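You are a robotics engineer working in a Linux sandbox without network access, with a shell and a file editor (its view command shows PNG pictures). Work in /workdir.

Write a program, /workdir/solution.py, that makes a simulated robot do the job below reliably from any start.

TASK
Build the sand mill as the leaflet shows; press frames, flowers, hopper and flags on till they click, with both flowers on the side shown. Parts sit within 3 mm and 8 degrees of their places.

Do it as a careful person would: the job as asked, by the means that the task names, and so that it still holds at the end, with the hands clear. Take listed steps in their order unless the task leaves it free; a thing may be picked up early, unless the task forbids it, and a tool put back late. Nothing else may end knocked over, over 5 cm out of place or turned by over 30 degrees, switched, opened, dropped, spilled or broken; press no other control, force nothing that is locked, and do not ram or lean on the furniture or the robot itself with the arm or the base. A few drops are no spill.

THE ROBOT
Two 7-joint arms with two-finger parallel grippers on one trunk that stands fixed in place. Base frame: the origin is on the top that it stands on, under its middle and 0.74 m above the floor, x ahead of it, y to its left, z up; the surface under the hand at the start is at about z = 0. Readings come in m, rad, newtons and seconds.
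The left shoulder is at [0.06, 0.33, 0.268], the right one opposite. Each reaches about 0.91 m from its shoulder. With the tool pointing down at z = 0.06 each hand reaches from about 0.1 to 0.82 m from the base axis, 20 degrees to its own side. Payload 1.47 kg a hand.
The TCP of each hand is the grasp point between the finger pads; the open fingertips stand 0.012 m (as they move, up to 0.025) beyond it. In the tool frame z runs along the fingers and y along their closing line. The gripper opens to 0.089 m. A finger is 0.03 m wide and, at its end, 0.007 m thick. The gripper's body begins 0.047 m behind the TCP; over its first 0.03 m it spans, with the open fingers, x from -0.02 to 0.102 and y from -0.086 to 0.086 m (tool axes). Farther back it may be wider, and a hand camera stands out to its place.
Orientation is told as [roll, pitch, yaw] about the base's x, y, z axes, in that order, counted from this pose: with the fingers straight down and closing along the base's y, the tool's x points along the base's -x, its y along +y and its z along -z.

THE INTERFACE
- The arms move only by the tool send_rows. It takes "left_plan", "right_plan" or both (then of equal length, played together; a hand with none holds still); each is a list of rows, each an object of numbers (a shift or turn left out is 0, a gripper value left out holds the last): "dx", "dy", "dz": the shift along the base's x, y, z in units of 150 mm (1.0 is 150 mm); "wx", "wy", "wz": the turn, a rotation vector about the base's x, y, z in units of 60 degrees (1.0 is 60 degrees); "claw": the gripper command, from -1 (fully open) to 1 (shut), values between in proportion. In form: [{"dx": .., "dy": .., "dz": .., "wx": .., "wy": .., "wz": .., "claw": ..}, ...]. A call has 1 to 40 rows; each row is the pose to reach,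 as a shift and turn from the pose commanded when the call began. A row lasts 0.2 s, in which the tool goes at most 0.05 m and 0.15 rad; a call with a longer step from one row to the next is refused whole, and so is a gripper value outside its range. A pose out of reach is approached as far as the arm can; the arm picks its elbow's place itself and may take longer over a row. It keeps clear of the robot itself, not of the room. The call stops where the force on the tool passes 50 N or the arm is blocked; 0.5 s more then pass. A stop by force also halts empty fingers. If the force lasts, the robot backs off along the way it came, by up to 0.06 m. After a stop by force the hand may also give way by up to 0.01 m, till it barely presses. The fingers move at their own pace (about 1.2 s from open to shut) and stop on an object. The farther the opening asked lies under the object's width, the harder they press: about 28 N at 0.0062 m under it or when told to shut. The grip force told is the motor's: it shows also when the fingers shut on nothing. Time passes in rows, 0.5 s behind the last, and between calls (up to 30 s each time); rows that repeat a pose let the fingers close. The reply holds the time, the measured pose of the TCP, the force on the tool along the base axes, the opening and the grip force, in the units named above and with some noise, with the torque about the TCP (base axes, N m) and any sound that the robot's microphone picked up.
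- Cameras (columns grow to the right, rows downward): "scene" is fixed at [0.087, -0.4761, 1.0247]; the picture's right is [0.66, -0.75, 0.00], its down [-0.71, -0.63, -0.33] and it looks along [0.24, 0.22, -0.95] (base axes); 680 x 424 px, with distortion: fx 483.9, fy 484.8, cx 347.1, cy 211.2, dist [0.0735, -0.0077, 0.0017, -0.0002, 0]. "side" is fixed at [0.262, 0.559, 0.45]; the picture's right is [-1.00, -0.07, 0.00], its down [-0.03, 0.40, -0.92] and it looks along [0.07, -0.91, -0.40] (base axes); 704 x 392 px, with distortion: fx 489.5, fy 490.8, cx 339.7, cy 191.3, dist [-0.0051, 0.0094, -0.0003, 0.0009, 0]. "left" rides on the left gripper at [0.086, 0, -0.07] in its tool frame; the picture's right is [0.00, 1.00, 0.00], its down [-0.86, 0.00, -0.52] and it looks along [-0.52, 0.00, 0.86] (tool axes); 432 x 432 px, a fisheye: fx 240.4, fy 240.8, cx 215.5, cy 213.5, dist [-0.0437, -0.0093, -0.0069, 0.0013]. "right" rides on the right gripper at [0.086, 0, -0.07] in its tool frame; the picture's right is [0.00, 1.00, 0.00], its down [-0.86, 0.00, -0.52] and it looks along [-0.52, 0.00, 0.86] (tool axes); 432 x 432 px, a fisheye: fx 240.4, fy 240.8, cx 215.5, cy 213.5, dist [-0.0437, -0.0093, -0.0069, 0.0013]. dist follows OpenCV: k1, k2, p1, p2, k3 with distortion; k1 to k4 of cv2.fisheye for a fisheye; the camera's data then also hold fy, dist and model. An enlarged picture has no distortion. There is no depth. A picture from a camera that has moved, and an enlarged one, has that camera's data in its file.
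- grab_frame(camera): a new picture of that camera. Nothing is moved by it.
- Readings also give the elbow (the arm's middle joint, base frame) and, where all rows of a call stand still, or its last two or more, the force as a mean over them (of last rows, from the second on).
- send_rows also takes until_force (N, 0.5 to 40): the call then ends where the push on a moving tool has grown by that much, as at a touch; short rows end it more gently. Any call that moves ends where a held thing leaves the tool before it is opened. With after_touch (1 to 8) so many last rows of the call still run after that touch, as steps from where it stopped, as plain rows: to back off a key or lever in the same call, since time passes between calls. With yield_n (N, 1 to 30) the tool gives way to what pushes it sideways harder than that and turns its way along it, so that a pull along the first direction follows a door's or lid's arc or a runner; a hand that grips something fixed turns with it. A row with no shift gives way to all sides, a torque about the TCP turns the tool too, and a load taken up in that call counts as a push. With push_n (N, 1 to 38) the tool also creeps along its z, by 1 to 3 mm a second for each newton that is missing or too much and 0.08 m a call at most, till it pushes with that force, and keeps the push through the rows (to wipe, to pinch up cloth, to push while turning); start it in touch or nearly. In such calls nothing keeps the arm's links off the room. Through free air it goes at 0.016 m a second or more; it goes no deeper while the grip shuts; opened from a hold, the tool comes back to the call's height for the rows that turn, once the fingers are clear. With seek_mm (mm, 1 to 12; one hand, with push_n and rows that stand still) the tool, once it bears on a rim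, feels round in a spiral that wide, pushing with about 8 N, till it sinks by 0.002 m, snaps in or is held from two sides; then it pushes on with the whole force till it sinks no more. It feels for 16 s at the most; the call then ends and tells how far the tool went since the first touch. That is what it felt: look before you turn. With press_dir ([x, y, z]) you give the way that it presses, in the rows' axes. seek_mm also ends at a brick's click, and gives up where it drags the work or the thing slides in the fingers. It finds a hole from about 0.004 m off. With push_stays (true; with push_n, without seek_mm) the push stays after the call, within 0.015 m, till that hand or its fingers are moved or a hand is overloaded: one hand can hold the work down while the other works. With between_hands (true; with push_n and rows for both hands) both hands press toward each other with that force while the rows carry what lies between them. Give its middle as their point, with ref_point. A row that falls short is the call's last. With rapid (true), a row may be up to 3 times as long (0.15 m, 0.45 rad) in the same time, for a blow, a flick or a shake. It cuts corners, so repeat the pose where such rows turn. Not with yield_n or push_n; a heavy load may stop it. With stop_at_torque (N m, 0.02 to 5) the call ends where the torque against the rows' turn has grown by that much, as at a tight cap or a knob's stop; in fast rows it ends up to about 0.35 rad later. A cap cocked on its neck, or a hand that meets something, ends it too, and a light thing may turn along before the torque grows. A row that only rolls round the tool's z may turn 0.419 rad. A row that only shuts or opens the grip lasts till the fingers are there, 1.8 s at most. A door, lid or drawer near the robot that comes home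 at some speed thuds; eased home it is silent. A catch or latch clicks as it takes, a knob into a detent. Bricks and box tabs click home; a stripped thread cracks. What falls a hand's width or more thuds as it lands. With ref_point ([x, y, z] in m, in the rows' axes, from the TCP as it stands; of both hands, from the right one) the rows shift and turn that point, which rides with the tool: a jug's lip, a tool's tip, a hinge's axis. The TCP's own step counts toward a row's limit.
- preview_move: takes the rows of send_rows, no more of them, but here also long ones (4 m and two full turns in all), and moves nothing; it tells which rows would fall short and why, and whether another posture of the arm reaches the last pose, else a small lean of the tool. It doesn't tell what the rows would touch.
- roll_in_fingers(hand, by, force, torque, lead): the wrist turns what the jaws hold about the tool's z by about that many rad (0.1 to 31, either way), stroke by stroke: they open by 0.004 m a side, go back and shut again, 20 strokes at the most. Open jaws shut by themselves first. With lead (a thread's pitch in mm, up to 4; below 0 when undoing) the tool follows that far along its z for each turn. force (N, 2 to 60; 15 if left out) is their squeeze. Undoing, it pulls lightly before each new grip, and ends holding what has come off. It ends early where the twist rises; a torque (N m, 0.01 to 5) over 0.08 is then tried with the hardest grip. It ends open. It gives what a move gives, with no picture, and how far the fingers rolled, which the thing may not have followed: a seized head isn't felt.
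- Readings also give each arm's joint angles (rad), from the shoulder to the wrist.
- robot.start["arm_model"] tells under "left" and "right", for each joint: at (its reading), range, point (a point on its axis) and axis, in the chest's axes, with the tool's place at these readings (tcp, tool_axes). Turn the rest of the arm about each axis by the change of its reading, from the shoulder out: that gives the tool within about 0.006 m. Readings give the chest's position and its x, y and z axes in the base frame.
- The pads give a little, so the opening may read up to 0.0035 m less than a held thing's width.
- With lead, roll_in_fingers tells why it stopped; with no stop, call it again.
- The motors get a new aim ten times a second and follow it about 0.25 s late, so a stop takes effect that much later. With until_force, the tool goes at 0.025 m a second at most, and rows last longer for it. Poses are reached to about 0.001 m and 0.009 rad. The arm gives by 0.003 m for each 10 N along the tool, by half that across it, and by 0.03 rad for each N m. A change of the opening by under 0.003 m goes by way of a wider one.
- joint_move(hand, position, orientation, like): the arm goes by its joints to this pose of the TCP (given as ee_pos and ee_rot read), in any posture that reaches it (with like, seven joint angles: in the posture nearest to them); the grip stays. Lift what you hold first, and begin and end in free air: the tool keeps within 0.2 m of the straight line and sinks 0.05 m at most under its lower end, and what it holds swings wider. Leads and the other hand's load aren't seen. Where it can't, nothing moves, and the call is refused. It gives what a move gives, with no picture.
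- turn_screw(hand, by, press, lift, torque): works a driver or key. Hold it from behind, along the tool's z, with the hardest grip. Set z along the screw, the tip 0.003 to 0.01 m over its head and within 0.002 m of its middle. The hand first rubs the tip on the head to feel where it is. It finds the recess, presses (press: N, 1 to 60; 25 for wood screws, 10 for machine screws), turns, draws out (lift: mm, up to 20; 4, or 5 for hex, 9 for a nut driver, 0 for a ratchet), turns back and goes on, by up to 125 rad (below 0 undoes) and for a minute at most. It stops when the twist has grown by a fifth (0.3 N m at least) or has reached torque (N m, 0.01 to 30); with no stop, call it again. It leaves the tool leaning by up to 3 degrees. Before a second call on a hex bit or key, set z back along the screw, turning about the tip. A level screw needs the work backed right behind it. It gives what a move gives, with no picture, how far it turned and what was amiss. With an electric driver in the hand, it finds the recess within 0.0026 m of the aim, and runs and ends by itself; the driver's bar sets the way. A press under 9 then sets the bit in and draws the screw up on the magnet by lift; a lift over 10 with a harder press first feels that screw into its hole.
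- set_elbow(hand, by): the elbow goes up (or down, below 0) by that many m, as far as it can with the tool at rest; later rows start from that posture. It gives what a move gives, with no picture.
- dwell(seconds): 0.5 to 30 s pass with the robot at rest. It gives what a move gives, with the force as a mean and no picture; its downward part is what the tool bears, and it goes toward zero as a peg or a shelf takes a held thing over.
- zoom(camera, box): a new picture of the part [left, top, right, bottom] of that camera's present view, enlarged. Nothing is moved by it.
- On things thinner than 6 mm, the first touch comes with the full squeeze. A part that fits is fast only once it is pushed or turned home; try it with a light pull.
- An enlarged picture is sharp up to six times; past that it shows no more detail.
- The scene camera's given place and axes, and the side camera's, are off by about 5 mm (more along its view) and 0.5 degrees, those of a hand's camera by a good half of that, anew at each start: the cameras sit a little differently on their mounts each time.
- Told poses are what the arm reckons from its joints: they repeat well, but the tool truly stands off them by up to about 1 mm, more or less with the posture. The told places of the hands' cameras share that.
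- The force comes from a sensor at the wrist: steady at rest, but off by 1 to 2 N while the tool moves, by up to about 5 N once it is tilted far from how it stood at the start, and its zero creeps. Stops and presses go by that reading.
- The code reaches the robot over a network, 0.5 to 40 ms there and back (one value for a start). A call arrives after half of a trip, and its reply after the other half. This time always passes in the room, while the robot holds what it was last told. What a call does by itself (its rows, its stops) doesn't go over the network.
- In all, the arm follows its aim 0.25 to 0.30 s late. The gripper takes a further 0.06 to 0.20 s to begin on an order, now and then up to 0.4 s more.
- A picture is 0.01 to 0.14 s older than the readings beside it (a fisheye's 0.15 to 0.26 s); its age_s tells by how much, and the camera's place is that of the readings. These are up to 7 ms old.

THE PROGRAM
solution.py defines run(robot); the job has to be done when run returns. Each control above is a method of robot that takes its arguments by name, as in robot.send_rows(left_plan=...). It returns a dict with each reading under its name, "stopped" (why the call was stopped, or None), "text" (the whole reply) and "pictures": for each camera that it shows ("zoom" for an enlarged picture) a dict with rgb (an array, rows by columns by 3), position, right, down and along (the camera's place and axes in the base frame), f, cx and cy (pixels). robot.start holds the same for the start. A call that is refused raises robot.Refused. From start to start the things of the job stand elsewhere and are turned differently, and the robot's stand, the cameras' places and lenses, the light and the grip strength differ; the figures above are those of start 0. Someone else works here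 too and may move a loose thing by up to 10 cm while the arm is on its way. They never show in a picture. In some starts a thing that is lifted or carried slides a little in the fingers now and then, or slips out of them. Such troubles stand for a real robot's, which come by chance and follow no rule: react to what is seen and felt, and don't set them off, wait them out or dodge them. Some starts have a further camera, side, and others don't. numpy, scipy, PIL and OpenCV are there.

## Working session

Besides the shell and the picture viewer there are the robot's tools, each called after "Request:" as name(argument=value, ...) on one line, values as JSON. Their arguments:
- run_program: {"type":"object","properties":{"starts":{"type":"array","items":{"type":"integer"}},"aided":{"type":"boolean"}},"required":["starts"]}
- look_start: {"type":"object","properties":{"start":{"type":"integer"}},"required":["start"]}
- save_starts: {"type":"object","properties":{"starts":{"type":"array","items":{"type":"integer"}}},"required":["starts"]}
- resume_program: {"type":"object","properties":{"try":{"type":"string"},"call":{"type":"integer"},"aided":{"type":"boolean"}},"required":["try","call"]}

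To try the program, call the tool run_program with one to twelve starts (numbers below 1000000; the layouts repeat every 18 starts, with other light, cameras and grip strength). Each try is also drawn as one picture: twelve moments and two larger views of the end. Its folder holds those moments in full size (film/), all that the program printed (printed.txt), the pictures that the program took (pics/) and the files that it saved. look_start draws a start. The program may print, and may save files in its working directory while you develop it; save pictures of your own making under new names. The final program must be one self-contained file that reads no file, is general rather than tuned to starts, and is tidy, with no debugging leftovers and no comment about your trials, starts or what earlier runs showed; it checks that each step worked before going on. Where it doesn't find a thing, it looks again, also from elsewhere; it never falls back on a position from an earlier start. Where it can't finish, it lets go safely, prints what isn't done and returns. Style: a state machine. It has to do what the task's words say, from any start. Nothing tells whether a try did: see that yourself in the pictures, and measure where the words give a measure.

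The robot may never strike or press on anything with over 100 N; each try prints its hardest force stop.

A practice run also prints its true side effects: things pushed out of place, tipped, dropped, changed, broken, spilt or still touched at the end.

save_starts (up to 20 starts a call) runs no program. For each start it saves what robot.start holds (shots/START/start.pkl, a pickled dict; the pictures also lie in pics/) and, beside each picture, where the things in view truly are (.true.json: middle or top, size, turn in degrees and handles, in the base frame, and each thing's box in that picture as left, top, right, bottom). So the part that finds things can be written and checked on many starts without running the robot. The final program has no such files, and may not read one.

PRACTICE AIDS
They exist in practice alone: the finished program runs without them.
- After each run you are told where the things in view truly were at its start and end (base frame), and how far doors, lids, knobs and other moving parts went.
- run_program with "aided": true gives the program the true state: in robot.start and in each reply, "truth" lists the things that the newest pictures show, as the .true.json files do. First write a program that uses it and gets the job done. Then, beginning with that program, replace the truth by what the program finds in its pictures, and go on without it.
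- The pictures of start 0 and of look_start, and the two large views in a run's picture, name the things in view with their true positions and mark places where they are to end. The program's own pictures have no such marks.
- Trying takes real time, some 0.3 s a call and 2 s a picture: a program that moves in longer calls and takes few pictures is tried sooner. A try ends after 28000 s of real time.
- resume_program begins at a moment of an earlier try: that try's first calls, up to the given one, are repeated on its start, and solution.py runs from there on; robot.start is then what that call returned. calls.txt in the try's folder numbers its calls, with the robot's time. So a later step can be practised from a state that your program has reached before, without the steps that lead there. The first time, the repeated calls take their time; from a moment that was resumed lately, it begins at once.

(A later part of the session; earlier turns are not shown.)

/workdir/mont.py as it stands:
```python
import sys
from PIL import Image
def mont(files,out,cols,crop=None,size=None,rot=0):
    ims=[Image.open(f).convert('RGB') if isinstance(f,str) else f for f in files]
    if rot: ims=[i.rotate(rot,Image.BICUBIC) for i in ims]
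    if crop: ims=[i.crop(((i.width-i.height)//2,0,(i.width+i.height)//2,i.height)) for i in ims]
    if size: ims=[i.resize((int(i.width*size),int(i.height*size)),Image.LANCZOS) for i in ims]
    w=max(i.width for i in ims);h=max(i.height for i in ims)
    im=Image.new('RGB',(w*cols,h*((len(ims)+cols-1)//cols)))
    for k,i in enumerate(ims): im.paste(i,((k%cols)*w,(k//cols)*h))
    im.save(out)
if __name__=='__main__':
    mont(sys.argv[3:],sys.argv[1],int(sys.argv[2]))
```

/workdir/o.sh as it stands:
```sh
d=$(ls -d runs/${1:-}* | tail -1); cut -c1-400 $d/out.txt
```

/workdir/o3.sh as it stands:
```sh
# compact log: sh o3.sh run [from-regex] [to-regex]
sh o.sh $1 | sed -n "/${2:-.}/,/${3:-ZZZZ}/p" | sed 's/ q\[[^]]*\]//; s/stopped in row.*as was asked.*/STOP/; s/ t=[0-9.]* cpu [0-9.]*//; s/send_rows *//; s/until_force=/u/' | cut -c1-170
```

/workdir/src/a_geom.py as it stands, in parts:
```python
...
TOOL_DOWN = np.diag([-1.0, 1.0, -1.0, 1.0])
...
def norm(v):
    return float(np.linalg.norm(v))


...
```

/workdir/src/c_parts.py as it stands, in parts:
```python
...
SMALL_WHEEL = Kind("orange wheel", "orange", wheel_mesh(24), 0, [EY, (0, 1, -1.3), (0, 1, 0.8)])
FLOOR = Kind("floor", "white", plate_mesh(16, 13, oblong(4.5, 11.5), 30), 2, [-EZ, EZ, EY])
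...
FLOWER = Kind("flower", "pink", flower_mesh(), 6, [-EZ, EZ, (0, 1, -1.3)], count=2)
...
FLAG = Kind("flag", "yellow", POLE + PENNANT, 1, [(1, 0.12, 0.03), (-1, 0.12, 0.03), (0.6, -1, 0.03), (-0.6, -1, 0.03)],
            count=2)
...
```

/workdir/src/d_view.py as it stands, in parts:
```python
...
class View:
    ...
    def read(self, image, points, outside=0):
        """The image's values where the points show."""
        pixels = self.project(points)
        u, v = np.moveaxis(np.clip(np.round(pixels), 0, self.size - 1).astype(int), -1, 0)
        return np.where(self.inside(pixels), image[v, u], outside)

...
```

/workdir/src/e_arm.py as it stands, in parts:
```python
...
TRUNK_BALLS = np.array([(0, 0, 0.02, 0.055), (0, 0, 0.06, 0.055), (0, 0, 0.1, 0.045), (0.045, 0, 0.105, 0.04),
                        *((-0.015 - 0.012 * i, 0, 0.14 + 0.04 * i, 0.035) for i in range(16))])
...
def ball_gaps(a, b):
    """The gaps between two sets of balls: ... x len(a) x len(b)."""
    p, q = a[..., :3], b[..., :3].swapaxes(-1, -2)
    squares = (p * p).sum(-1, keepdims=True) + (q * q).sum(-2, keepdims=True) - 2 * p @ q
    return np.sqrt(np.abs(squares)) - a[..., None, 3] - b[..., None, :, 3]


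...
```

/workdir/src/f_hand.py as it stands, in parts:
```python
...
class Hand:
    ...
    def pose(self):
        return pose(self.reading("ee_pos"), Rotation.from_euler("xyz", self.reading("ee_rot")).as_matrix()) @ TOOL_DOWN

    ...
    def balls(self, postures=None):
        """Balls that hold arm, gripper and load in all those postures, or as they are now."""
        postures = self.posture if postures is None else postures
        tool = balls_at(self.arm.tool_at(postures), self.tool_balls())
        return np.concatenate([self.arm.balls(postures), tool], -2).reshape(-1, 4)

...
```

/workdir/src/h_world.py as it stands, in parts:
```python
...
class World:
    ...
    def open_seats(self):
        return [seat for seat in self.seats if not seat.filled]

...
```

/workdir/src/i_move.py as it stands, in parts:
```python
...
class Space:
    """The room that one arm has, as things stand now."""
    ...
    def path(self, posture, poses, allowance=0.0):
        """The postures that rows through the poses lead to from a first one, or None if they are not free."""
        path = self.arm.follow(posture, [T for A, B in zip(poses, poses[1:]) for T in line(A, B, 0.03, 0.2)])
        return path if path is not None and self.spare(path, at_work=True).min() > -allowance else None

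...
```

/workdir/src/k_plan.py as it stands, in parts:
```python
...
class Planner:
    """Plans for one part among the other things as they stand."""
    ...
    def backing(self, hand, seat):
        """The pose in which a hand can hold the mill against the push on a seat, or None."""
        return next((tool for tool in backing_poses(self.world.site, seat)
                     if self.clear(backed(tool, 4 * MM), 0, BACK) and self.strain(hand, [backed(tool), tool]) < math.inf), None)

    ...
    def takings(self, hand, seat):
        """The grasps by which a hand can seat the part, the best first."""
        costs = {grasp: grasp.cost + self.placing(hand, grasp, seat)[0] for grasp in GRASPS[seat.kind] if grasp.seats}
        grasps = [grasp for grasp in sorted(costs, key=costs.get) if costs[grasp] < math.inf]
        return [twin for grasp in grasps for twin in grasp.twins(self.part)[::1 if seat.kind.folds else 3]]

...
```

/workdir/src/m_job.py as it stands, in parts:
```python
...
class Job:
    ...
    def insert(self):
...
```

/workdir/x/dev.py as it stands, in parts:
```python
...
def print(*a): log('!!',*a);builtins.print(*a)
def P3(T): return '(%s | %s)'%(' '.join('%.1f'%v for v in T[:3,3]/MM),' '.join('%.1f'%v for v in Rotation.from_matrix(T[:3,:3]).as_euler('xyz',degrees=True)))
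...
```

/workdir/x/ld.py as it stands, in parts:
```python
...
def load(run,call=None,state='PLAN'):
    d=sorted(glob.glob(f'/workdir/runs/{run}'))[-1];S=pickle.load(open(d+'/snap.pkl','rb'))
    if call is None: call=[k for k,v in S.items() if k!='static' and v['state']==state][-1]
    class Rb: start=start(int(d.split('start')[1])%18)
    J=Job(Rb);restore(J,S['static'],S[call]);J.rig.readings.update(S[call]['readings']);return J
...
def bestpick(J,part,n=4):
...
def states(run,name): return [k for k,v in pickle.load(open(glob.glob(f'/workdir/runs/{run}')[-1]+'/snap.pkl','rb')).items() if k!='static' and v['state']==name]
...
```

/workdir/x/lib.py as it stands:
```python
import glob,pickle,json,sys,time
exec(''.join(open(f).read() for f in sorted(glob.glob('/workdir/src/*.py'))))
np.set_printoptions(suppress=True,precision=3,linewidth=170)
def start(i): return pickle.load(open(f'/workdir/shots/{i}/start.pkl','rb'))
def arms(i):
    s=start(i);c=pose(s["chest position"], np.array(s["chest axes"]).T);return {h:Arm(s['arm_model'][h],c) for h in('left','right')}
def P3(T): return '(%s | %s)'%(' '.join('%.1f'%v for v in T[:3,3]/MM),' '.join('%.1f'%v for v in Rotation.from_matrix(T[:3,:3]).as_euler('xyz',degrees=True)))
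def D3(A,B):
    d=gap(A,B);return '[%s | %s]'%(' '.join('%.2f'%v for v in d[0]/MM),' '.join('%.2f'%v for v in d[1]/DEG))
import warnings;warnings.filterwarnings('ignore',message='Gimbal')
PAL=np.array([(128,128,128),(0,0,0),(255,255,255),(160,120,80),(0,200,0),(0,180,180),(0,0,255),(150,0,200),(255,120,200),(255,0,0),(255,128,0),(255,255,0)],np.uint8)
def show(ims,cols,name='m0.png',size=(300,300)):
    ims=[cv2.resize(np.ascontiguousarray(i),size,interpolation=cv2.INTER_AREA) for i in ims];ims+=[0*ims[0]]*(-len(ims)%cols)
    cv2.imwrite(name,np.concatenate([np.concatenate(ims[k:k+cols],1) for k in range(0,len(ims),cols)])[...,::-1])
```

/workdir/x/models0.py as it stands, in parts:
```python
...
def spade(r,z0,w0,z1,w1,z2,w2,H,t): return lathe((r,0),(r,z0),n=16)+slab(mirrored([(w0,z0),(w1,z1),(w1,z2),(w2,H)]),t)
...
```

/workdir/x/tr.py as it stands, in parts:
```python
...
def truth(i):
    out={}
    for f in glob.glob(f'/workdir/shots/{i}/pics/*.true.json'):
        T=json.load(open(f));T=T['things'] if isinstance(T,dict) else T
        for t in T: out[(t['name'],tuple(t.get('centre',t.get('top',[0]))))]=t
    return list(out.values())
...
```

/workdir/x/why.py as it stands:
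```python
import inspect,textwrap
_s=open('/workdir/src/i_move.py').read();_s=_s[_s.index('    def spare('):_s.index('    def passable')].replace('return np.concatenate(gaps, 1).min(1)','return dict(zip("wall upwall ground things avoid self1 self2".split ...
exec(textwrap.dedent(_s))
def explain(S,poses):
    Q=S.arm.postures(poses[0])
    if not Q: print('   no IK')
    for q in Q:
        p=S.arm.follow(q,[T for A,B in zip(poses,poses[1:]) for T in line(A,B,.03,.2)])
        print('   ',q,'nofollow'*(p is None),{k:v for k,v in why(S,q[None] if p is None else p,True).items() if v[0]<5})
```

View /tmp/a.png

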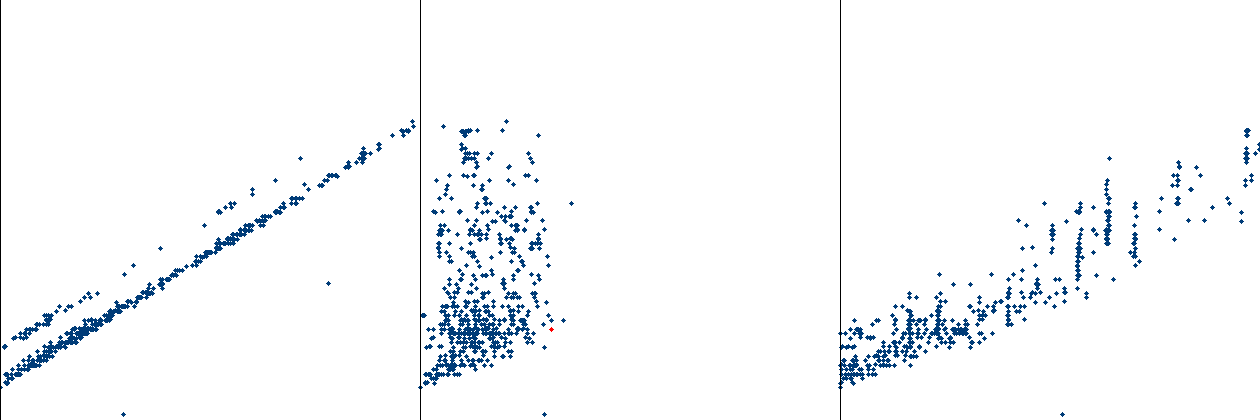

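```bash
cd /workdir
cat > /tmp/t.py <<'E'
exec(open('x/ld.py').read())
import time
for run,call,kind in(('043_start78',339,FLOWER),('043_start89',379,FLOWER),('043_start81',561,FLAG),('043_start86',179,FLOOR)):
    J=load(run,call);print('=====',run,P3(J.world.site),J.world.low)
    seat=J.world.open_seats[0]
    for p in J.world.loose:
        if p.kind is kind:
            bestpick(J,p,2);P=Planner(J.world,J.hands,p)
            print('takings',[len(P.takings(h,seat)) for h in J.hands],'backing',[P.backing(h,seat) is not None for h in J.hands] if seat.backed else '')
        else: print('   -',p.kind.name,P3(p.pose))
E
OMP_NUM_THREADS=1 python3 /tmp/t.py | cut -c1-200; python3 - <<'E'
import sys;sys.path.insert(0,'/workdir')
from mont import mont
mont([f'/workdir/shots/{i}/pics/000_scene.png' for i in (6,17,9,14)],'/tmp/a.png',2)
E
```

```text
===== 043_start78 (318.8 -116.8 0.0 | 0.0 -0.0 -90.2) [-0.064 -0.582]
   - hopper (572.5 -424.5 -0.1 | 0.0 0.0 28.1)
   - sieve (425.8 -92.5 0.1 | -0.0 -0.1 25.4)
flower (269.2 -477.6 19.6 | -2.9 0.0 -88.4) fitting 0
takings [0, 36] backing [True, True]
flower (286.3 -421.0 19.7 | -3.6 3.8 -90.4) fitting 0
takings [0, 36] backing [True, True]
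   - spade (391.3 -410.4 3.2 | -0.3 -0.8 89.2)
   - rake (389.5 -477.4 3.9 | -0.1 -0.4 89.9)
   - flag (191.6 -528.4 4.9 | -97.6 -73.9 -6.3)
   - flag (477.7 -518.4 5.6 | -107.3 -83.9 -77.7)
===== 043_start89 (290.2 -51.5 0.0 | -0.0 -0.0 -87.8) [-0.116 -0.532]
   - hopper (535.5 -402.6 -0.2 | 0.0 0.0 8.9)
   - sieve (126.0 -61.6 2.2 | 0.5 0.5 7.9)
flower (217.6 -359.7 19.9 | -8.1 9.5 -90.3) fitting 4
   left (214.7 -360.6 50.6 | 4.2 -8.3 -30.7) [1.73, 1.06, -0.67, 0.93, 0.44, 1.24, -2.44] {'avoid': (-18, 66)}
   left (214.7 -360.6 50.6 | 4.2 -8.3 -30.7) [1.73, 1.06, -0.67, 0.93, 0.44, 1.24, -2.44] {'avoid': (-18, 66)}
takings [0, 36] backing [True, True]
   - spade (339.4 -361.6 3.7 | -0.2 -0.6 89.4)
   - rake (337.7 -428.4 3.8 | 1.1 0.1 89.6)
   - flag (249.1 -228.8 5.9 | -113.2 84.8 -56.9)
   - flag (385.1 -105.1 5.8 | -119.7 85.3 -174.4)
===== 043_start81 (347.1 -54.3 0.0 | 0.0 -0.0 -95.6) [-0.064 -0.53 ]
   - sieve (211.5 -10.0 0.1 | -0.0 0.0 18.2)
flag (231.9 -416.3 5.7 | 92.1 -36.0 175.5) fitting 0
takings [10, 0] backing [True, True]
===== 043_start86 (318.1 -42.1 0.0 | -0.0 -0.0 -90.0) [-0.12  -0.484]
   - roof (487.7 -303.5 -0.8 | -0.3 0.0 69.9)
floor (-0.6 -116.0 19.7 | 178.9 7.5 -160.4) fitting 12
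   left (13.4 -111.3 35.9 | -1.3 27.5 -160.8) [1.28, 0.48, 0.69, 1.94, -0.67, 1.28, 2.65] {}
   left (13.4 -111.3 35.9 | 1.3 -27.5 19.2) [1.28, 0.48, 0.69, 1.94, -0.66, 1.28, -0.49] {}
   right (-31.4 -127.2 29.6 | 1.3 -27.5 19.2) [1.84, -0.51, 0.71, 2.93, -0.13, 0.86, -0.94] {'wall': (-30, 1), 'upwall': (0, 2), 'self1': (-5, 0)}
takings [48, 48] backing 
   - orange wheel (243.8 311.3 20.5 | -89.9 -4.8 170.8)
   - hopper (238.3 -467.8 -0.2 | 0.0 -0.0 12.3)
   - teal frame (344.4 239.6 15.7 | -0.0 -0.1 0.1)
   - teal frame (344.4 140.2 15.8 | 0.1 0.2 0.0)
   - sieve (419.3 30.3 0.1 | 0.0 -0.1 22.6)
   - flower (219.7 -378.8 22.0 | -0.4 0.3 30.0)
   - flower (269.7 -317.9 21.2 | -1.3 0.1 -81.0)
   - spade (340.0 -311.4 3.6 | -0.2 -0.9 89.2)
   - rake (339.3 -378.6 3.9 | -0.5 -0.1 87.9)
   - flag (390.0 -187.1 21.2 | -102.8 75.3 -159.1)
   - flag (494.9 -346.9 12.7 | -136.7 77.4 -102.8)
```

View /tmp/a.png

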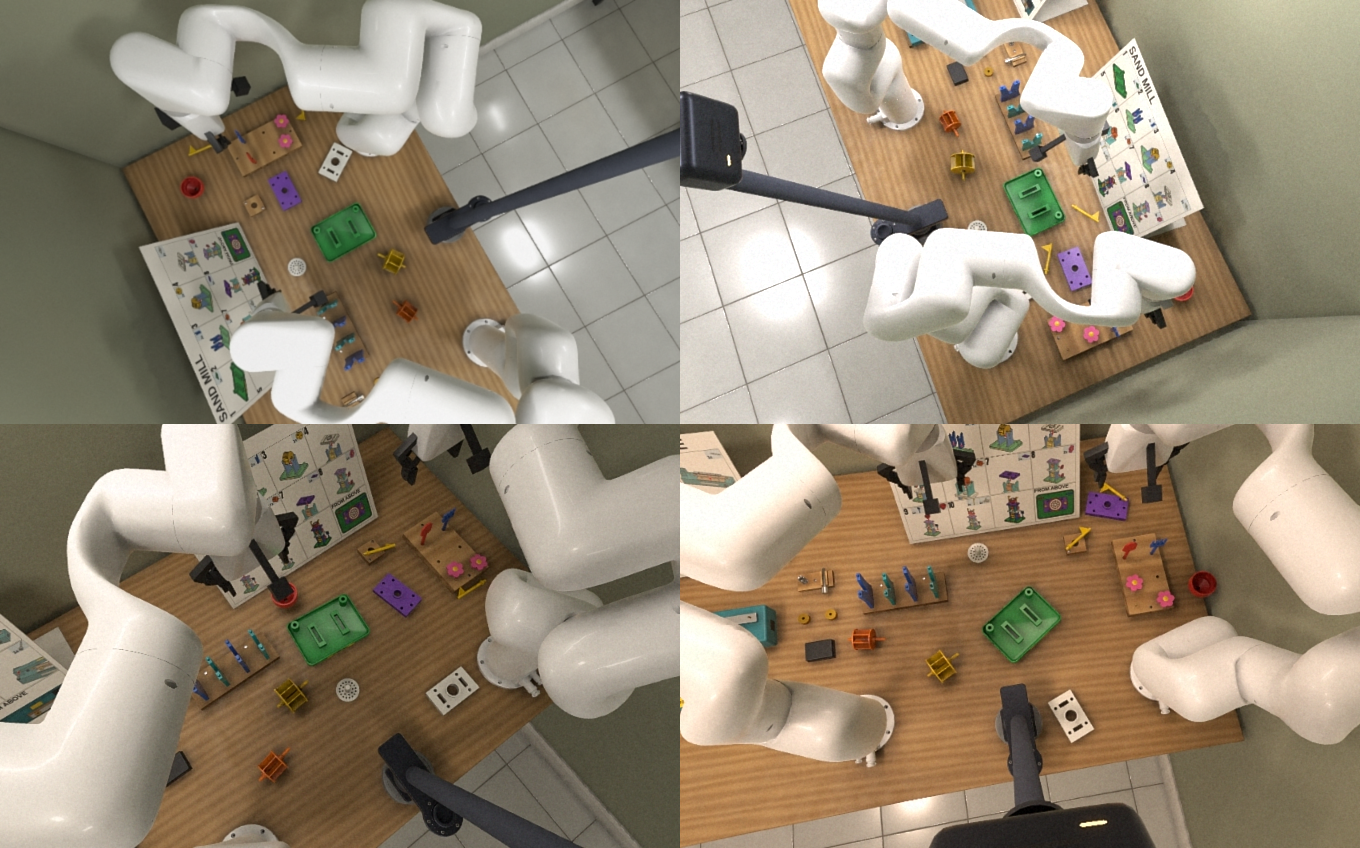

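```bash
cd /workdir && sh o3.sh 043_start82 '== 332 PICK' '== 356 REC'; sh o3.sh 043_start75 '== 62 PICK' '== 79 SUR';  sh o3.sh 043_start75 | grep 'FIND hopper'; sh o3.sh 043_start82 '== 166 INS' '== 178 REC'; ls runs/043_start75/fit00* | head -3; sed -n 1,400p src/d_view.py | grep -n "^def \|^class \|    def "
```

```text
== 332 PICK_UP clicks 2 orange wheel right seat 7  (175.9 326.0 23.9 | -90.0 -2.7 174.5) lean 15 cost 0.3
   #333 right (319.6 -30.8 224.2 | 0.2 -0.2 180.0) F[0.2, 0.0, -0.2] w63.1/0
   #334 joint_move  left (91.5 133.5 349.8 | -0.3 -19.2 -30.1) F[0.2, 0.9, -0.5] w74.3/0 dq 0.02
   REFUSED joint_move joint_move was refused: it found no way there; nothing moved
   #335 joint_move  right (300.3 167.9 195.1 | -5.6 -3.8 -137.9) F[0.0, 0.3, 0.1] w63.1/0 dq 0.04
   REFUSED joint_move joint_move was refused: it found no way there; nothing moved
   #336 joint_move  right (258.3 254.9 151.2 | -10.2 -3.1 -116.4) F[-0.1, 0.3, 0.0] w63.1/0 dq 0.03
   REFUSED joint_move joint_move was refused: it found no way there; nothing moved
   #337 joint_move  right (227.4 292.1 121.7 | -12.4 -2.1 -105.9) F[0.0, 0.4, -0.1] w63.1/0 dq 0.04
   REFUSED joint_move joint_move was refused: it found no way there; nothing moved
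   #338 joint_move  right (210.6 309.2 106.8 | -14.0 -0.9 -100.7) F[-0.1, 0.3, -0.2] w63.1/0 dq 0.07
   REFUSED joint_move joint_move was refused: it found no way there; nothing moved
   #339 right (194.0 322.9 91.7 | -14.9 -0.2 -95.7) F[0.1, -0.1, -0.1] w63.1/0
  fit33 orange wheel s 0.80 c 0.92 n 594 v2 (175.6 326.5 23.6 | -90.0 -2.7 174.5) moved [-0.2 0.4 -0.4 | -0.0 0.0 -0.0]
   #343 right (194.7 323.1 91.7 | -14.9 -0.2 -95.8) F[-0.1, 0.2, -0.2] w63.1/0 right hand out of reach, approached as far as the arm can: row 1 (row 1: the arm would meet
   #344 u4 right (194.8 323.2 90.5 | -14.9 -0.2 -95.8) F[-0.1, 0.4, -0.2] w63.1/0 right hand out of reach, approached as far as the arm can: row 2 (row 2: the arm would m
   #345 right (194.6 322.9 91.2 | -14.9 -0.2 -95.8) F[-0.1, 0.1, -0.3] w0.0/21
   #346 right (194.5 323.0 91.1 | -14.9 -0.2 -95.8) F[0.0, 0.2, -0.2] w62.4/0
!! PICK_UP: the fingers did not close on the orange wheel
== 346 RECOVER clicks 2
   #347 right (209.9 321.4 149.6 | -14.9 -0.2 -95.8) F[0.0, 0.4, -0.3] w62.4/0
== 347 PLAN clicks 2
== 347 PICK_UP clicks 2 orange wheel right seat 7  (175.6 326.5 23.6 | -90.0 -2.7 174.5) lean 15 cost 2.3
   #348 right (209.9 321.5 149.4 | -14.9 -0.2 -95.8) F[0.1, 0.2, -0.4] w62.4/0
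   REFUSED joint_move joint_move was refused: it found no way there; nothing moved
   #349 right (209.9 321.6 149.4 | -14.9 -0.2 -95.8) F[0.0, 0.1, -0.2] w62.4/0
  fit34 orange wheel s 0.80 c 0.95 n 668 v2 (175.8 326.5 23.7 | -90.0 -2.7 174.5) moved [0.2 0.0 -0.2 | -0.0 0.0 0.0]
   #353 right (205.3 322.5 130.1 | -14.9 -0.2 -95.8) F[-0.3, 0.4, 0.0] w62.4/0
   #354 u4 right (194.5 323.3 91.0 | -14.9 -0.2 -95.8) F[-0.1, 0.3, -0.1] w62.4/0
   #355 right (194.6 323.3 91.0 | -14.9 -0.2 -95.8) F[-0.2, 0.3, 0.0] w0.0/21
   #356 right (194.7 323.3 90.9 | -14.9 -0.2 -95.8) F[-0.3, 0.2, 0.1] w63.6/0
!! PICK_UP: the fingers did not close on the orange wheel
== 356 RECOVER clicks 2
== 62 PICK_UP clicks 0 hopper left seat None  (383.2 -13.2 -0.8 | -0.1 0.1 11.3) lean 0 cost 0.0
   #63 left (302.5 113.1 371.9 | 0.0 13.0 -70.0) F[1.0, -0.4, -0.4] w74.0/0
   #64 joint_move  left (383.0 -13.0 109.1 | 0.2 0.0 131.8) F[0.5, -0.1, 0.2] w74.0/0 dq 0.01
  fit1 hopper s 0.77 c 0.96 n 708 v2 (382.9 -14.7 -0.1 | -0.0 0.0 11.6) moved [-0.3 -1.5 -0.1 | -0.0 0.0 0.4]
   #68 left (382.8 -14.1 89.5 | 0.2 0.0 129.6) F[0.7, 0.0, 0.5] w74.0/0
   #69 u4 left (383.1 -14.9 50.1 | 0.2 0.0 129.6) F[0.5, -0.3, 0.3] w74.0/0
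   #70 left (383.1 -15.2 50.9 | 0.2 0.2 129.5) F[0.5, -1.2, 2.4] w2.0/24
   #71 left (382.9 -14.7 49.5 | 0.0 0.0 129.6) F[0.3, 0.0, 0.0] w74.7/0
!! PICK_UP: the fingers did not close on the hopper
== 71 RECOVER clicks 0
   #72 left (383.5 -13.2 109.6 | 0.2 0.1 131.8) F[1.0, -0.2, 0.1] w74.7/0
== 72 PLAN clicks 0
== 72 PICK_UP clicks 0 hopper right seat None  (382.9 -14.7 -0.1 | -0.0 0.0 11.3) lean 0 cost 0.0
   #73 right (278.2 -340.0 372.0 | -0.2 13.1 49.9) F[-0.2, -0.1, 0.1] w74.0/0
   #74 joint_move  left (287.9 173.4 285.4 | 0.0 -18.9 -80.1) F[0.5, 0.0, 0.7] w74.7/0 dq 0.00
   #75 joint_move  right (383.0 -14.2 110.0 | -0.2 -0.2 -140.3) F[-0.2, -0.2, 0.2] w74.0/0 dq 0.02
  fit2 hopper s 0.11 c 0.27 n 708 v2 (382.5 -13.9 0.0 | 0.0 -0.0 11.7) moved [-0.3 0.8 0.0 | 0.0 -0.0 0.4]
!! PICK_UP: the hopper is not where it was expected
== 78 RECOVER clicks 0
   #79 right (383.3 -14.5 110.4 | -0.2 -0.1 -140.5) F[0.0, -0.1, 0.1] w74.0/0
== 79 SURVEY clicks 0
  FIND hopper (383.2 -13.2 -0.8 | -0.1 0.1 11.3) [[(0, 0.74, 1569), (46, 0.44, 1479), (168, 0.51, 903)], (0.96, 0.97)]
  FIND hopper (438.6 -47.1 5.5 | -54.2 0.2 35.2) [[(54, 0.7, 1468), (54, 0.54, 1489), (171, 0.44, 840)], (0.98, 0.99)]
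runs/043_start75/fit001.jpg
runs/043_start75/fit002.jpg
runs/043_start75/fit003.jpg
14:class Camera:
19:    def __init__(self):
23:    def nudge(self, change):
27:class View:
30:    def __init__(self, picture, camera, triangles=NOTHING.triangles, balls=np.zeros((0, 4))):
43:    def copy(self):
48:    def nudge(self, change):
52:    def pose(self):
56:    def eye(self):
60:    def labels(self):
76:    def balance(self):
87:    def mask(self, colour):
90:    def project(self, points, rim=1.04):
107:    def inside(self, pixels, border=0):
110:    def read(self, image, points, outside=0):
116:    def shows(self, points, triangles=NOTHING.triangles):
126:    def silhouette(self, triangles):
135:class Matches:
138:    def __init__(self, view, body, cover, reach):
154:    def _search(self, view, tangents, outwards, outline, colour, reach):
178:    def pull(self, guess, reach):
186:    def jacobian(self, frame):
192:class Body:
199:    def __init__(self, pieces, sigma, frame=None, only_in=None):
206:    def pose(self):
209:    def nudge(self, change):
215:def triangles_of(pieces):
219:def fit(bodies, views, others=(), reach=2.5 * MM, cameras=()):
```

```bash
cd /workdir && grep -h "out of reach" runs/043*/out.txt runs/037*/out.txt | sed 's/.*out of reach/OOR/' | cut -c1-420 | sort | uniq -c | sort -rn | head -8; grep -c REFUSED runs/043*/out.txt runs/037*/out.txt; grep '#334\|#338' runs/043_start82/out.txt; grep -B14 "blue frame caught" runs/043_start82/out.txt | cut -c1-200; sed -n 186,270p src/d_view.py
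```

```text
      4 OOR, approached as far as the arm can: row 1 (row 1: the arm would meet the robot's body; short by 0.01 m and 0.0 rad)
      3 OOR, approached as far as the arm can: row 2 (row 2: the arm would meet the robot's body; short by 0.005 m and 0.0 rad)
      1 OOR, approached as far as the arm can: row 2 (row 2: the arm would meet the robot's body; short by 0.012 m and 0.035 rad)
      1 OOR, approached as far as the arm can: row 2 (row 2: the arm would meet the robot's body; short by 0.006 m and 0.0 rad)
      1 OOR, approached as far as the arm can: row 2 (row 2: the arm would meet the other arm; short by 0.004 m and 0.017 rad)
      1 OOR, approached as far as the arm can: row 13 (row 13: the arm would meet the other arm; short by 0.005 m and 0.0 rad)
      1 OOR, approached as far as the arm can: row 12 (row 12: the arm would meet the robot's body; short by 0.003 m and 0.0 rad)
runs/043_start74/out.txt:8
runs/043_start75/out.txt:0
runs/043_start76/out.txt:4
runs/043_start78/out.txt:0
runs/043_start81/out.txt:2
runs/043_start82/out.txt:16
runs/043_start86/out.txt:0
runs/043_start89/out.txt:0
runs/037_start0/out.txt:0
runs/037_start11/out.txt:1
runs/037_start16/out.txt:3
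runs/037_start8/out.txt:3
   #334 t=484.1 cpu 0.3 joint_move  left (91.5 133.5 349.8 | -0.3 -19.2 -30.1) F[0.2, 0.9, -0.5] w74.3/0 q[1.76 -1.12 0.03 2.53 -0.29 1.62 -1.93] dq 0.02
   #338 t=490.0 cpu 0.0 joint_move  right (210.6 309.2 106.8 | -14.0 -0.9 -100.7) F[-0.1, 0.3, -0.2] w63.1/0 q[1.22 0.81 0.07 1.22 0.21 1.17 -0.20] dq 0.07
== 165 INSERT clicks 1
   #166 t=259.2 cpu 1.3 joint_move  right (355.6 -43.2 210.5 | 12.8 -4.0 165.6) F[0.3, 0.3, -0.4] w8.0/28 q[0.91 0.01 -0.11 2.05 -0.05 1.31 1.06] dq 0.09
   #167 t=260.4 cpu 0.0 joint_move  right (318.9 -29.9 143.4 | -0.4 0.1 -179.9) F[0.4, -0.1, -0.1] w8.0/28 q[0.94 -0.13 -0.08 2.44 -0.01 0.82 0.86] dq 0.08
   #168 t=262.4 cpu 0.4 joint_move  left (159.2 84.3 177.7 | 0.3 -26.9 -30.0) F[0.1, 0.9, -0.3] w74.3/0 q[1.44 -1.03 0.01 3.05 -0.48 0.89 -1.96] dq 0.01
   #169 t=264.1 cpu 0.0 send_rows  right (318.9 -29.8 113.7 | -0.3 0.1 -179.9) F[0.3, -0.2, -0.1] w8.0/28
  fit12 blue frame s 0.70 c 0.92 n 390 v2 (318.0 -29.8 40.5 | 0.4 0.3 0.3) moved [-0.7 -0.2 -0.8 | 0.3 0.1 0.4]
  fit12 base s 0.69 c 0.95 n 1185 v2 (319.5 -0.0 -0.5 | -0.0 -0.0 -90.0) moved [0.7 0.5 -0.5 | -0.0 0.0 0.1]
  HOLD (-1.1 0.2 73.3 | -179.9 -0.4 -0.2)
   #173 t=266.8 cpu 0.5 send_rows  right (320.4 -28.5 102.9 | 0.2 0.5 -179.9) F[0.1, -0.1, -0.3] w8.0/28
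  fit13 blue frame s 0.68 c 0.90 n 390 v2 (319.7 -29.2 29.1 | -0.1 -0.1 0.3) moved [-0.3 -0.3 -0.4 | -0.0 0.0 0.0]
  fit13 base s 0.68 c 0.95 n 1048 v2 (319.6 -0.2 -0.6 | -0.0 -0.0 -90.0) moved [0.1 -0.2 -0.1 | -0.0 0.0 0.0]
  HOLD (-1.3 0.5 74.0 | -179.9 -0.5 -0.2)
   #177 t=269.3 cpu 0.5 send_rows  right (320.3 -28.6 101.7 | 0.2 0.5 -179.9) F[0.3, -0.1, -0.3] w8.0/28
   #178 t=271.6 cpu 0.0 send_rows until_force=3 right (320.4 -28.8 96.9 | 0.2 0.5 -179.9) F[0.1, -0.1, -0.4] w8.0/28 stopped in row 9 (right hand): the force on the tool changed by as much as was aske
!! INSERT: the blue frame caught on its way in
    def jacobian(self, frame):
        """Pixels across for each shift and turn of the points in that frame."""
        R = frame[:3, :3]
        return np.c_[self.slopes @ R, np.cross(self.points - frame[:3, 3], self.slopes) @ R]


class Body:
    """Pieces (kind, pose) that move as one in a fit.

    sigma tells how far they may be off (mm and degrees) along and about the axes of the frame.
    After a fit, score is the share of their visible edge that the pictures confirm.
    """

    def __init__(self, pieces, sigma, frame=None, only_in=None):
        self.pieces, self.sigma, self.only_in = list(pieces), sigma, only_in
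        kind, T = self.pieces[0]
        self.frame = pose(apply(T, kind.middle)) if frame is None else frame
        self.score, self.points = 0.0, 0

    @property
    def pose(self):
        return self.pieces[0][1]

    def nudge(self, change):
        motion = self.frame @ change @ inv(self.frame)
        self.pieces = [(kind, motion @ T) for kind, T in self.pieces]
        self.frame = self.frame @ change


def triangles_of(pieces):
    return np.concatenate([NOTHING.triangles] + [apply(T, kind.mesh.triangles) for kind, T in pieces])


def fit(bodies, views, others=(), reach=2.5 * MM, cameras=()):
    """Move the bodies (and the cameras' mounts, if given) till their edges lie on those of the views.

    The other pieces only hide things.
    """
    views = {view: view.copy() for view in views}
    pairs = [(body, views[view]) for body in bodies for view in views if body.only_in in (None, view)]
    unknowns = [*bodies, *views.values(), *cameras]
    column = {id(thing): slice(6 * i, 6 * i + 6) for i, thing in enumerate(unknowns)}
    sigma = np.maximum([thing.sigma for thing in unknowns], 1e-3) * np.repeat([MM, DEG], 3)
    stiffness, state = sigma.ravel() ** -2.0, np.zeros(sigma.size)
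    for width in np.geomspace(reach, 0.25 * MM, 2 + int(math.log2(reach / (0.25 * MM)))):
        cover = triangles_of([piece for body in bodies for piece in body.pieces] + list(others))
        terms = []
        for body, view in pairs:
            matches = Matches(view, body, cover, width)
            if len(matches.points):
                J = np.zeros((len(matches.points), sigma.size))
                J[:, column[id(body)]] = matches.jacobian(body.frame)
                for thing in (view, view.camera):
                    if id(thing) in column:
                        J[:, column[id(thing)]] = -matches.jacobian(view.pose)
                terms.append((body, matches, J))
        step = np.zeros(sigma.size)
        for _ in range(8):
            normal, target = np.diag(stiffness), -stiffness * state
            for _, matches, J in terms:
                offsets, _, weights = matches.pull(J @ step, width)
                normal += J.T @ (J * weights[:, None])
                target += J.T @ (weights * offsets)
            step = np.linalg.solve(normal, target)
        state += step
        for thing, change in zip(unknowns, step.reshape(-1, 6)):
            thing.nudge(pose(change[:3]) @ turn(change[3:]))
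    for body in bodies:
        sure = np.concatenate([[]] + [m.pull(J @ step, width)[1] for b, m, J in terms if b is body])
        body.score, body.points = sure.sum() / (len(sure) + 4), len(sure)
```

```bash
cd /workdir && grep -h "out of reach" runs/043_start82/out.txt | sed 's/F\[.*out of reach, approached as far as the arm can//' | cut -c1-220; cat > /tmp/t.py <<'E'
exec(open('x/ld.py').read())
for c in states('043_start82','RECOVER')[1:]:
  J=load('043_start82',c);L,H=J.hands
  S=Space(J.world,H);B=H.balls();A=np.r_[TRUNK_BALLS,L.balls()];G=ball_gaps(B,A);nt=len(TRUNK_BALLS)
  print(c,P3(H.pose@TOOL_DOWN),'trunk %.0f'%(G[:,:nt].min()*1000),'foot %.0f'%(G[:,nt:nt+8].min()*1000),np.unravel_index(G[:,nt:nt+8].argmin(),(len(B),8)),'rest %.0f'%(G[:,nt+8:].min()*1000),np.unravel_index(G[:,nt+8:].argmin(),G[:,nt+8:].shape),len(H.arm.links))
J=load('043_start82',332);p=[p for p in J.world.loose if p.kind is SMALL_WHEEL][0];bestpick(J,p,3)
exec(open('x/tr.py').read())
for i in range(18):
    print(i,[(t['name'][:12],[int(v*1000) for v in t['middle'][:2]]) for t in truth(i) if 'middle' in t and min(norm(np.array(t['middle'][:2])-c) for c in((.06,.33),(.06,-.33),(0,0)))<.165])
E
OMP_NUM_THREADS=1 python3 /tmp/t.py 2>&1| sed 's/np.int64//g' | cut -c1-220; cat x/tr.py
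```

```text
   #343 t=493.2 cpu 0.4 send_rows  right (194.7 323.1 91.7 | -14.9 -0.2 -95.8) : row 1 (row 1: the arm would meet the robot's body; short by 0.01 m and 0.0 rad)
   #344 t=494.1 cpu 0.0 send_rows until_force=4 right (194.8 323.2 90.5 | -14.9 -0.2 -95.8) : row 2 (row 2: the arm would meet the robot's body; short by 0.005 m and 0.0 rad)
   #374 t=533.2 cpu 0.4 send_rows  right (193.9 324.4 93.3 | -15.1 0.0 -95.6) : row 1 (row 1: the arm would meet the robot's body; short by 0.01 m and 0.0 rad)
   #375 t=534.2 cpu 0.0 send_rows until_force=4 right (193.9 324.4 93.3 | -15.1 0.0 -95.6) : row 2 (row 2: the arm would meet the robot's body; short by 0.006 m and 0.0 rad)
   #395 t=559.4 cpu 0.4 send_rows  right (194.3 324.7 93.4 | -15.1 0.0 -95.6) : row 1 (row 1: the arm would meet the robot's body; short by 0.01 m and 0.0 rad)
   #396 t=560.3 cpu 0.0 send_rows until_force=4 right (194.3 324.7 93.4 | -15.1 0.0 -95.6) : row 2 (row 2: the arm would meet the robot's body; short by 0.005 m and 0.0 rad)
   #426 t=599.0 cpu 0.4 send_rows  right (194.3 324.6 93.5 | -15.1 0.0 -95.6) : row 1 (row 1: the arm would meet the robot's body; short by 0.01 m and 0.0 rad)
   #427 t=599.9 cpu 0.0 send_rows until_force=4 right (194.3 324.6 93.5 | -15.1 0.0 -95.6) : row 2 (row 2: the arm would meet the robot's body; short by 0.005 m and 0.0 rad)
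346 (194.5 323.0 91.1 | -14.9 -0.2 -95.8) trunk 149 foot 20 ((39), (4)) rest 51 ((18), (41)) 28
356 (194.7 323.3 90.9 | -14.9 -0.2 -95.8) trunk 151 foot 20 ((39), (4)) rest 52 ((18), (41)) 28
366 (194.3 323.6 91.1 | -14.9 -0.2 -95.8) trunk 152 foot 20 ((39), (4)) rest 54 ((19), (42)) 28
377 (193.9 324.4 93.1 | -15.1 0.0 -95.6) trunk 149 foot 19 ((39), (4)) rest 50 ((18), (41)) 28
387 (194.6 324.0 93.1 | -15.1 0.0 -95.6) trunk 150 foot 20 ((39), (4)) rest 52 ((18), (41)) 28
398 (194.3 324.7 93.2 | -15.1 0.0 -95.6) trunk 147 foot 20 ((39), (4)) rest 49 ((18), (41)) 28
408 (193.8 324.6 92.6 | -15.1 0.0 -95.6) trunk 149 foot 20 ((39), (4)) rest 51 ((18), (41)) 28
418 (194.6 324.8 92.7 | -15.1 0.0 -95.6) trunk 150 foot 20 ((39), (4)) rest 52 ((18), (41)) 28
orange wheel (175.9 326.0 23.9 | -90.0 -2.7 174.5) fitting 50
   left (185.2 273.4 38.3 | 47.8 -17.4 66.3) [0.58, 0.11, 0.0, 2.51, -0.08, 1.39, -1.22] {'self1': (2, 11)}
   left (185.2 273.4 38.3 | -47.8 17.4 -113.7) [0.58, 0.11, -0.0, 2.51, -0.08, 1.39, 1.92] {'self1': (2, 16)}
   left (185.2 273.4 38.3 | 47.8 -17.4 66.3) [-0.12, 0.15, 0.69, 2.51, -0.14, 1.4, -1.14] {'self1': (2, 11)}
   right (185.2 273.4 38.3 | 47.8 -17.4 66.3) [0.68, 1.26, 0.66, 0.93, -2.84, -1.03, -0.54] {}
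   right (185.2 273.4 38.3 | 47.8 -17.4 66.3) [1.27, 1.27, -0.72, 1.04, -1.53, -1.49, -0.98] {}
   right (185.2 273.4 38.3 | 47.8 -17.4 66.3) [0.95, 1.16, -0.03, 1.01, -2.13, -1.19, -0.87] {}
0 B(350,-245|-89) ow(269,58|180) flw(326,-595|-84) flw(270,-613|-90) roof(382,-444|57) sp(390,-562|-90) fl(265,-455|-90) sv(208,-321|-178) flag(209,-373|18) flag(307,-336|-8) yw(153,-165|173)
1 B(303,-41|179) ow(260,306|-160) flw(341,-340|-70) flw(273,-369|-101) roof(367,-206|-84) sp(390,-312|-90) fl(267,-201|-83) sv(431,52|-86) flag(214,-200|-35) flag(179,-65|-32) yw(189,115|164)
2 B(257,12|3) ow(195,294|180) flw(220,-312|-90) flw(290,-362|-78) roof(308,-175|-117) sp(340,-312|-90) fl(108,-70|-113) sv(401,-39|-159) flag(157,-413|-8) flag(487,-331|18) yw(215,161|160)
3 B(271,-31|-91) ow(268,274|-174) flw(283,-338|-113) flw(220,-378|-90) roof(316,-231|-2) sp(340,-312|-90) fl(121,-71|-16) sv(144,262|-162) flag(250,-216|-20) flag(314,-150|-98) yw(114,97|-177)
4 B(248,-269|-93) ow(139,-59|-152) flw(295,-567|-97) flw(270,-628|-90) roof(374,-465|-94) sp(390,-562|-90) fl(206,-432|-53) sv(456,-233|-13) flag(479,-553|-63) flag(185,-578|156) yw(261,-121|170)
5 B(244,-53|-96) ow(207,263|179) flw(329,-316|-91) flw(270,-378|-90) roof(349,-215|68) sp(390,-312|-90) fl(422,-47|60) sv(408,75|53) flag(162,-279|-40) flag(465,-133|37) yw(245,138|-176)
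6 B(263,-118|-180) ow(214,150|-155) flw(286,-423|-91) flw(269,-478|-88) roof(355,-303|-91) sp(390,-412|-90) fl(188,-308|-146) sv(425,-94|-1) flag(208,-501|6) flag(508,-533|-76) yw(183,15|-143)
7 B(261,-46|164) ow(247,295|-174) flw(241,-318|-96) flw(234,-378|-88) roof(282,-207|-88) sp(340,-312|-90) fl(98,-198|172) sv(475,337|-63) flag(355,-194|-39) flag(407,-433|-137) yw(198,133|-153)
8 B(360,-91|-142) ow(251,262|157) flw(285,-368|-85) flw(270,-428|-90) roof(149,-26|5) sp(390,-362|-90) fl(297,-266|-93) sv(503,184|-96) flag(159,-237|-164) flag(232,-383|-37) yw(282,66|-175)
9 B(349,-57|-96) ow(174,197|-168) flw(288,-372|-91) flw(270,-428|-90) roof(325,-236|12) sp(390,-362|-90) fl(78,-189|-90) sv(212,-10|157) flag(240,-385|176) flag(446,-272|160) yw(268,91|-174)
10 B(168,18|-3) ow(175,320|175) flw(195,-319|-92) flw(170,-378|-90) roof(316,-105|117) sp(290,-312|-90) fl(95,-129|95) sv(306,6|-138) flag(355,-452|-85) flag(90,-201|-135) yw(197,138|179)
11 B(315,-55|-87) ow(215,213|-160) flw(310,-366|-105) flw(270,-428|-90) roof(357,-218|-6) sp(390,-362|-90) fl(184,-161|-100) sv(436,-135|-66) flag(488,-81|-30) flag(300,-254|38) yw(291,95|-175)
12 B(390,-103|-113) ow(218,219|-164) flw(308,-367|-98) flw(270,-428|-90) roof(199,-130|162) sp(390,-362|-90) fl(209,-255|-131) sv(195,1|-4) flag(198,-461|92) flag(229,-194|84) yw(274,106|-168)
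13 B(320,-357|-94) ow(187,-140|-170) flw(340,-664|-93) flw(270,-728|-90) roof(291,-567|-83) sp(390,-662|-90) fl(148,-475|156) sv(168,-380|22) flag(205,-652|100) flag(153,-719|101) yw(159,-251|176)
14 B(225,-44|-56) ow(244,307|171) flw(270,-317|-81) flw(220,-378|-90) roof(487,-303|70) sp(340,-312|-90) fl(-2,-116|21) sv(420,30|63) flag(515,-321|-105) flag(415,-208|-157) yw(155,144|-152)
15 B(263,-97|-18) ow(146,174|-165) flw(283,-369|-88) flw(270,-428|-90) roof(518,-417|-98) sp(390,-362|-90) fl(301,-250|-78) sv(454,-129|63) flag(284,-241|-30) flag(193,-367|-130) yw(217,52|174)
16 B(306,-65|-70) ow(213,244|-150) flw(270,-362|-90) flw(324,-413|-85) roof(356,-246|-83) sp(390,-362|-90) fl(179,-265|-18) sv(458,-42|-76) flag(276,-218|169) flag(363,-305|113) yw(224,114|-172)
17 B(292,-51|-88) ow(169,230|-175) flw(220,-362|-90) flw(287,-417|-64) roof(319,-253|-92) sp(340,-362|-90) fl(167,-230|-84) sv(126,-62|-16) flag(412,-125|-164) flag(259,-198|-53) yw(155,107|160)
['blue toy rake', 'green mill base', 'orange mill wheel', 'pink flower', 'purple mill roof', 'red toy spade', 'short teal frame', 'tall blue frame', 'white mill floor', 'white sieve', 'yellow flag', 'yellow mill wheel']
0 []
1 []
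2 []
3 []
4 []
5 []
6 []
7 []
8 []
9 []
10 []
11 []
12 []
13 []
14 []
15 []
16 []
17 []
import json,glob
def truth(i):
    out={}
    for f in glob.glob(f'/workdir/shots/{i}/pics/*.true.json'):
        T=json.load(open(f));T=T['things'] if isinstance(T,dict) else T
        for t in T: out[(t['name'],tuple(t.get('centre',t.get('top',[0]))))]=t
    return list(out.values())
if __name__=='__main__':
  short={'green mill base':'B','orange mill wheel':'ow','yellow mill wheel':'yw','purple mill roof':'roof','white mill floor':'fl','white sieve':'sv','yellow flag':'flag','pink flower':'flw','red toy spade':'sp'}
  for i in range(18):
    print(i,' '.join('%s(%d,%d|%d)'%(short[t['name']],t['centre'][0]*1000,t['centre'][1]*1000,t['yaw']) for t in sorted(truth(i),key=lambda t:t['name']) if t['name'] in short))
  print(sorted({t['name'] for i in range(18) for t in truth(i)}))
```

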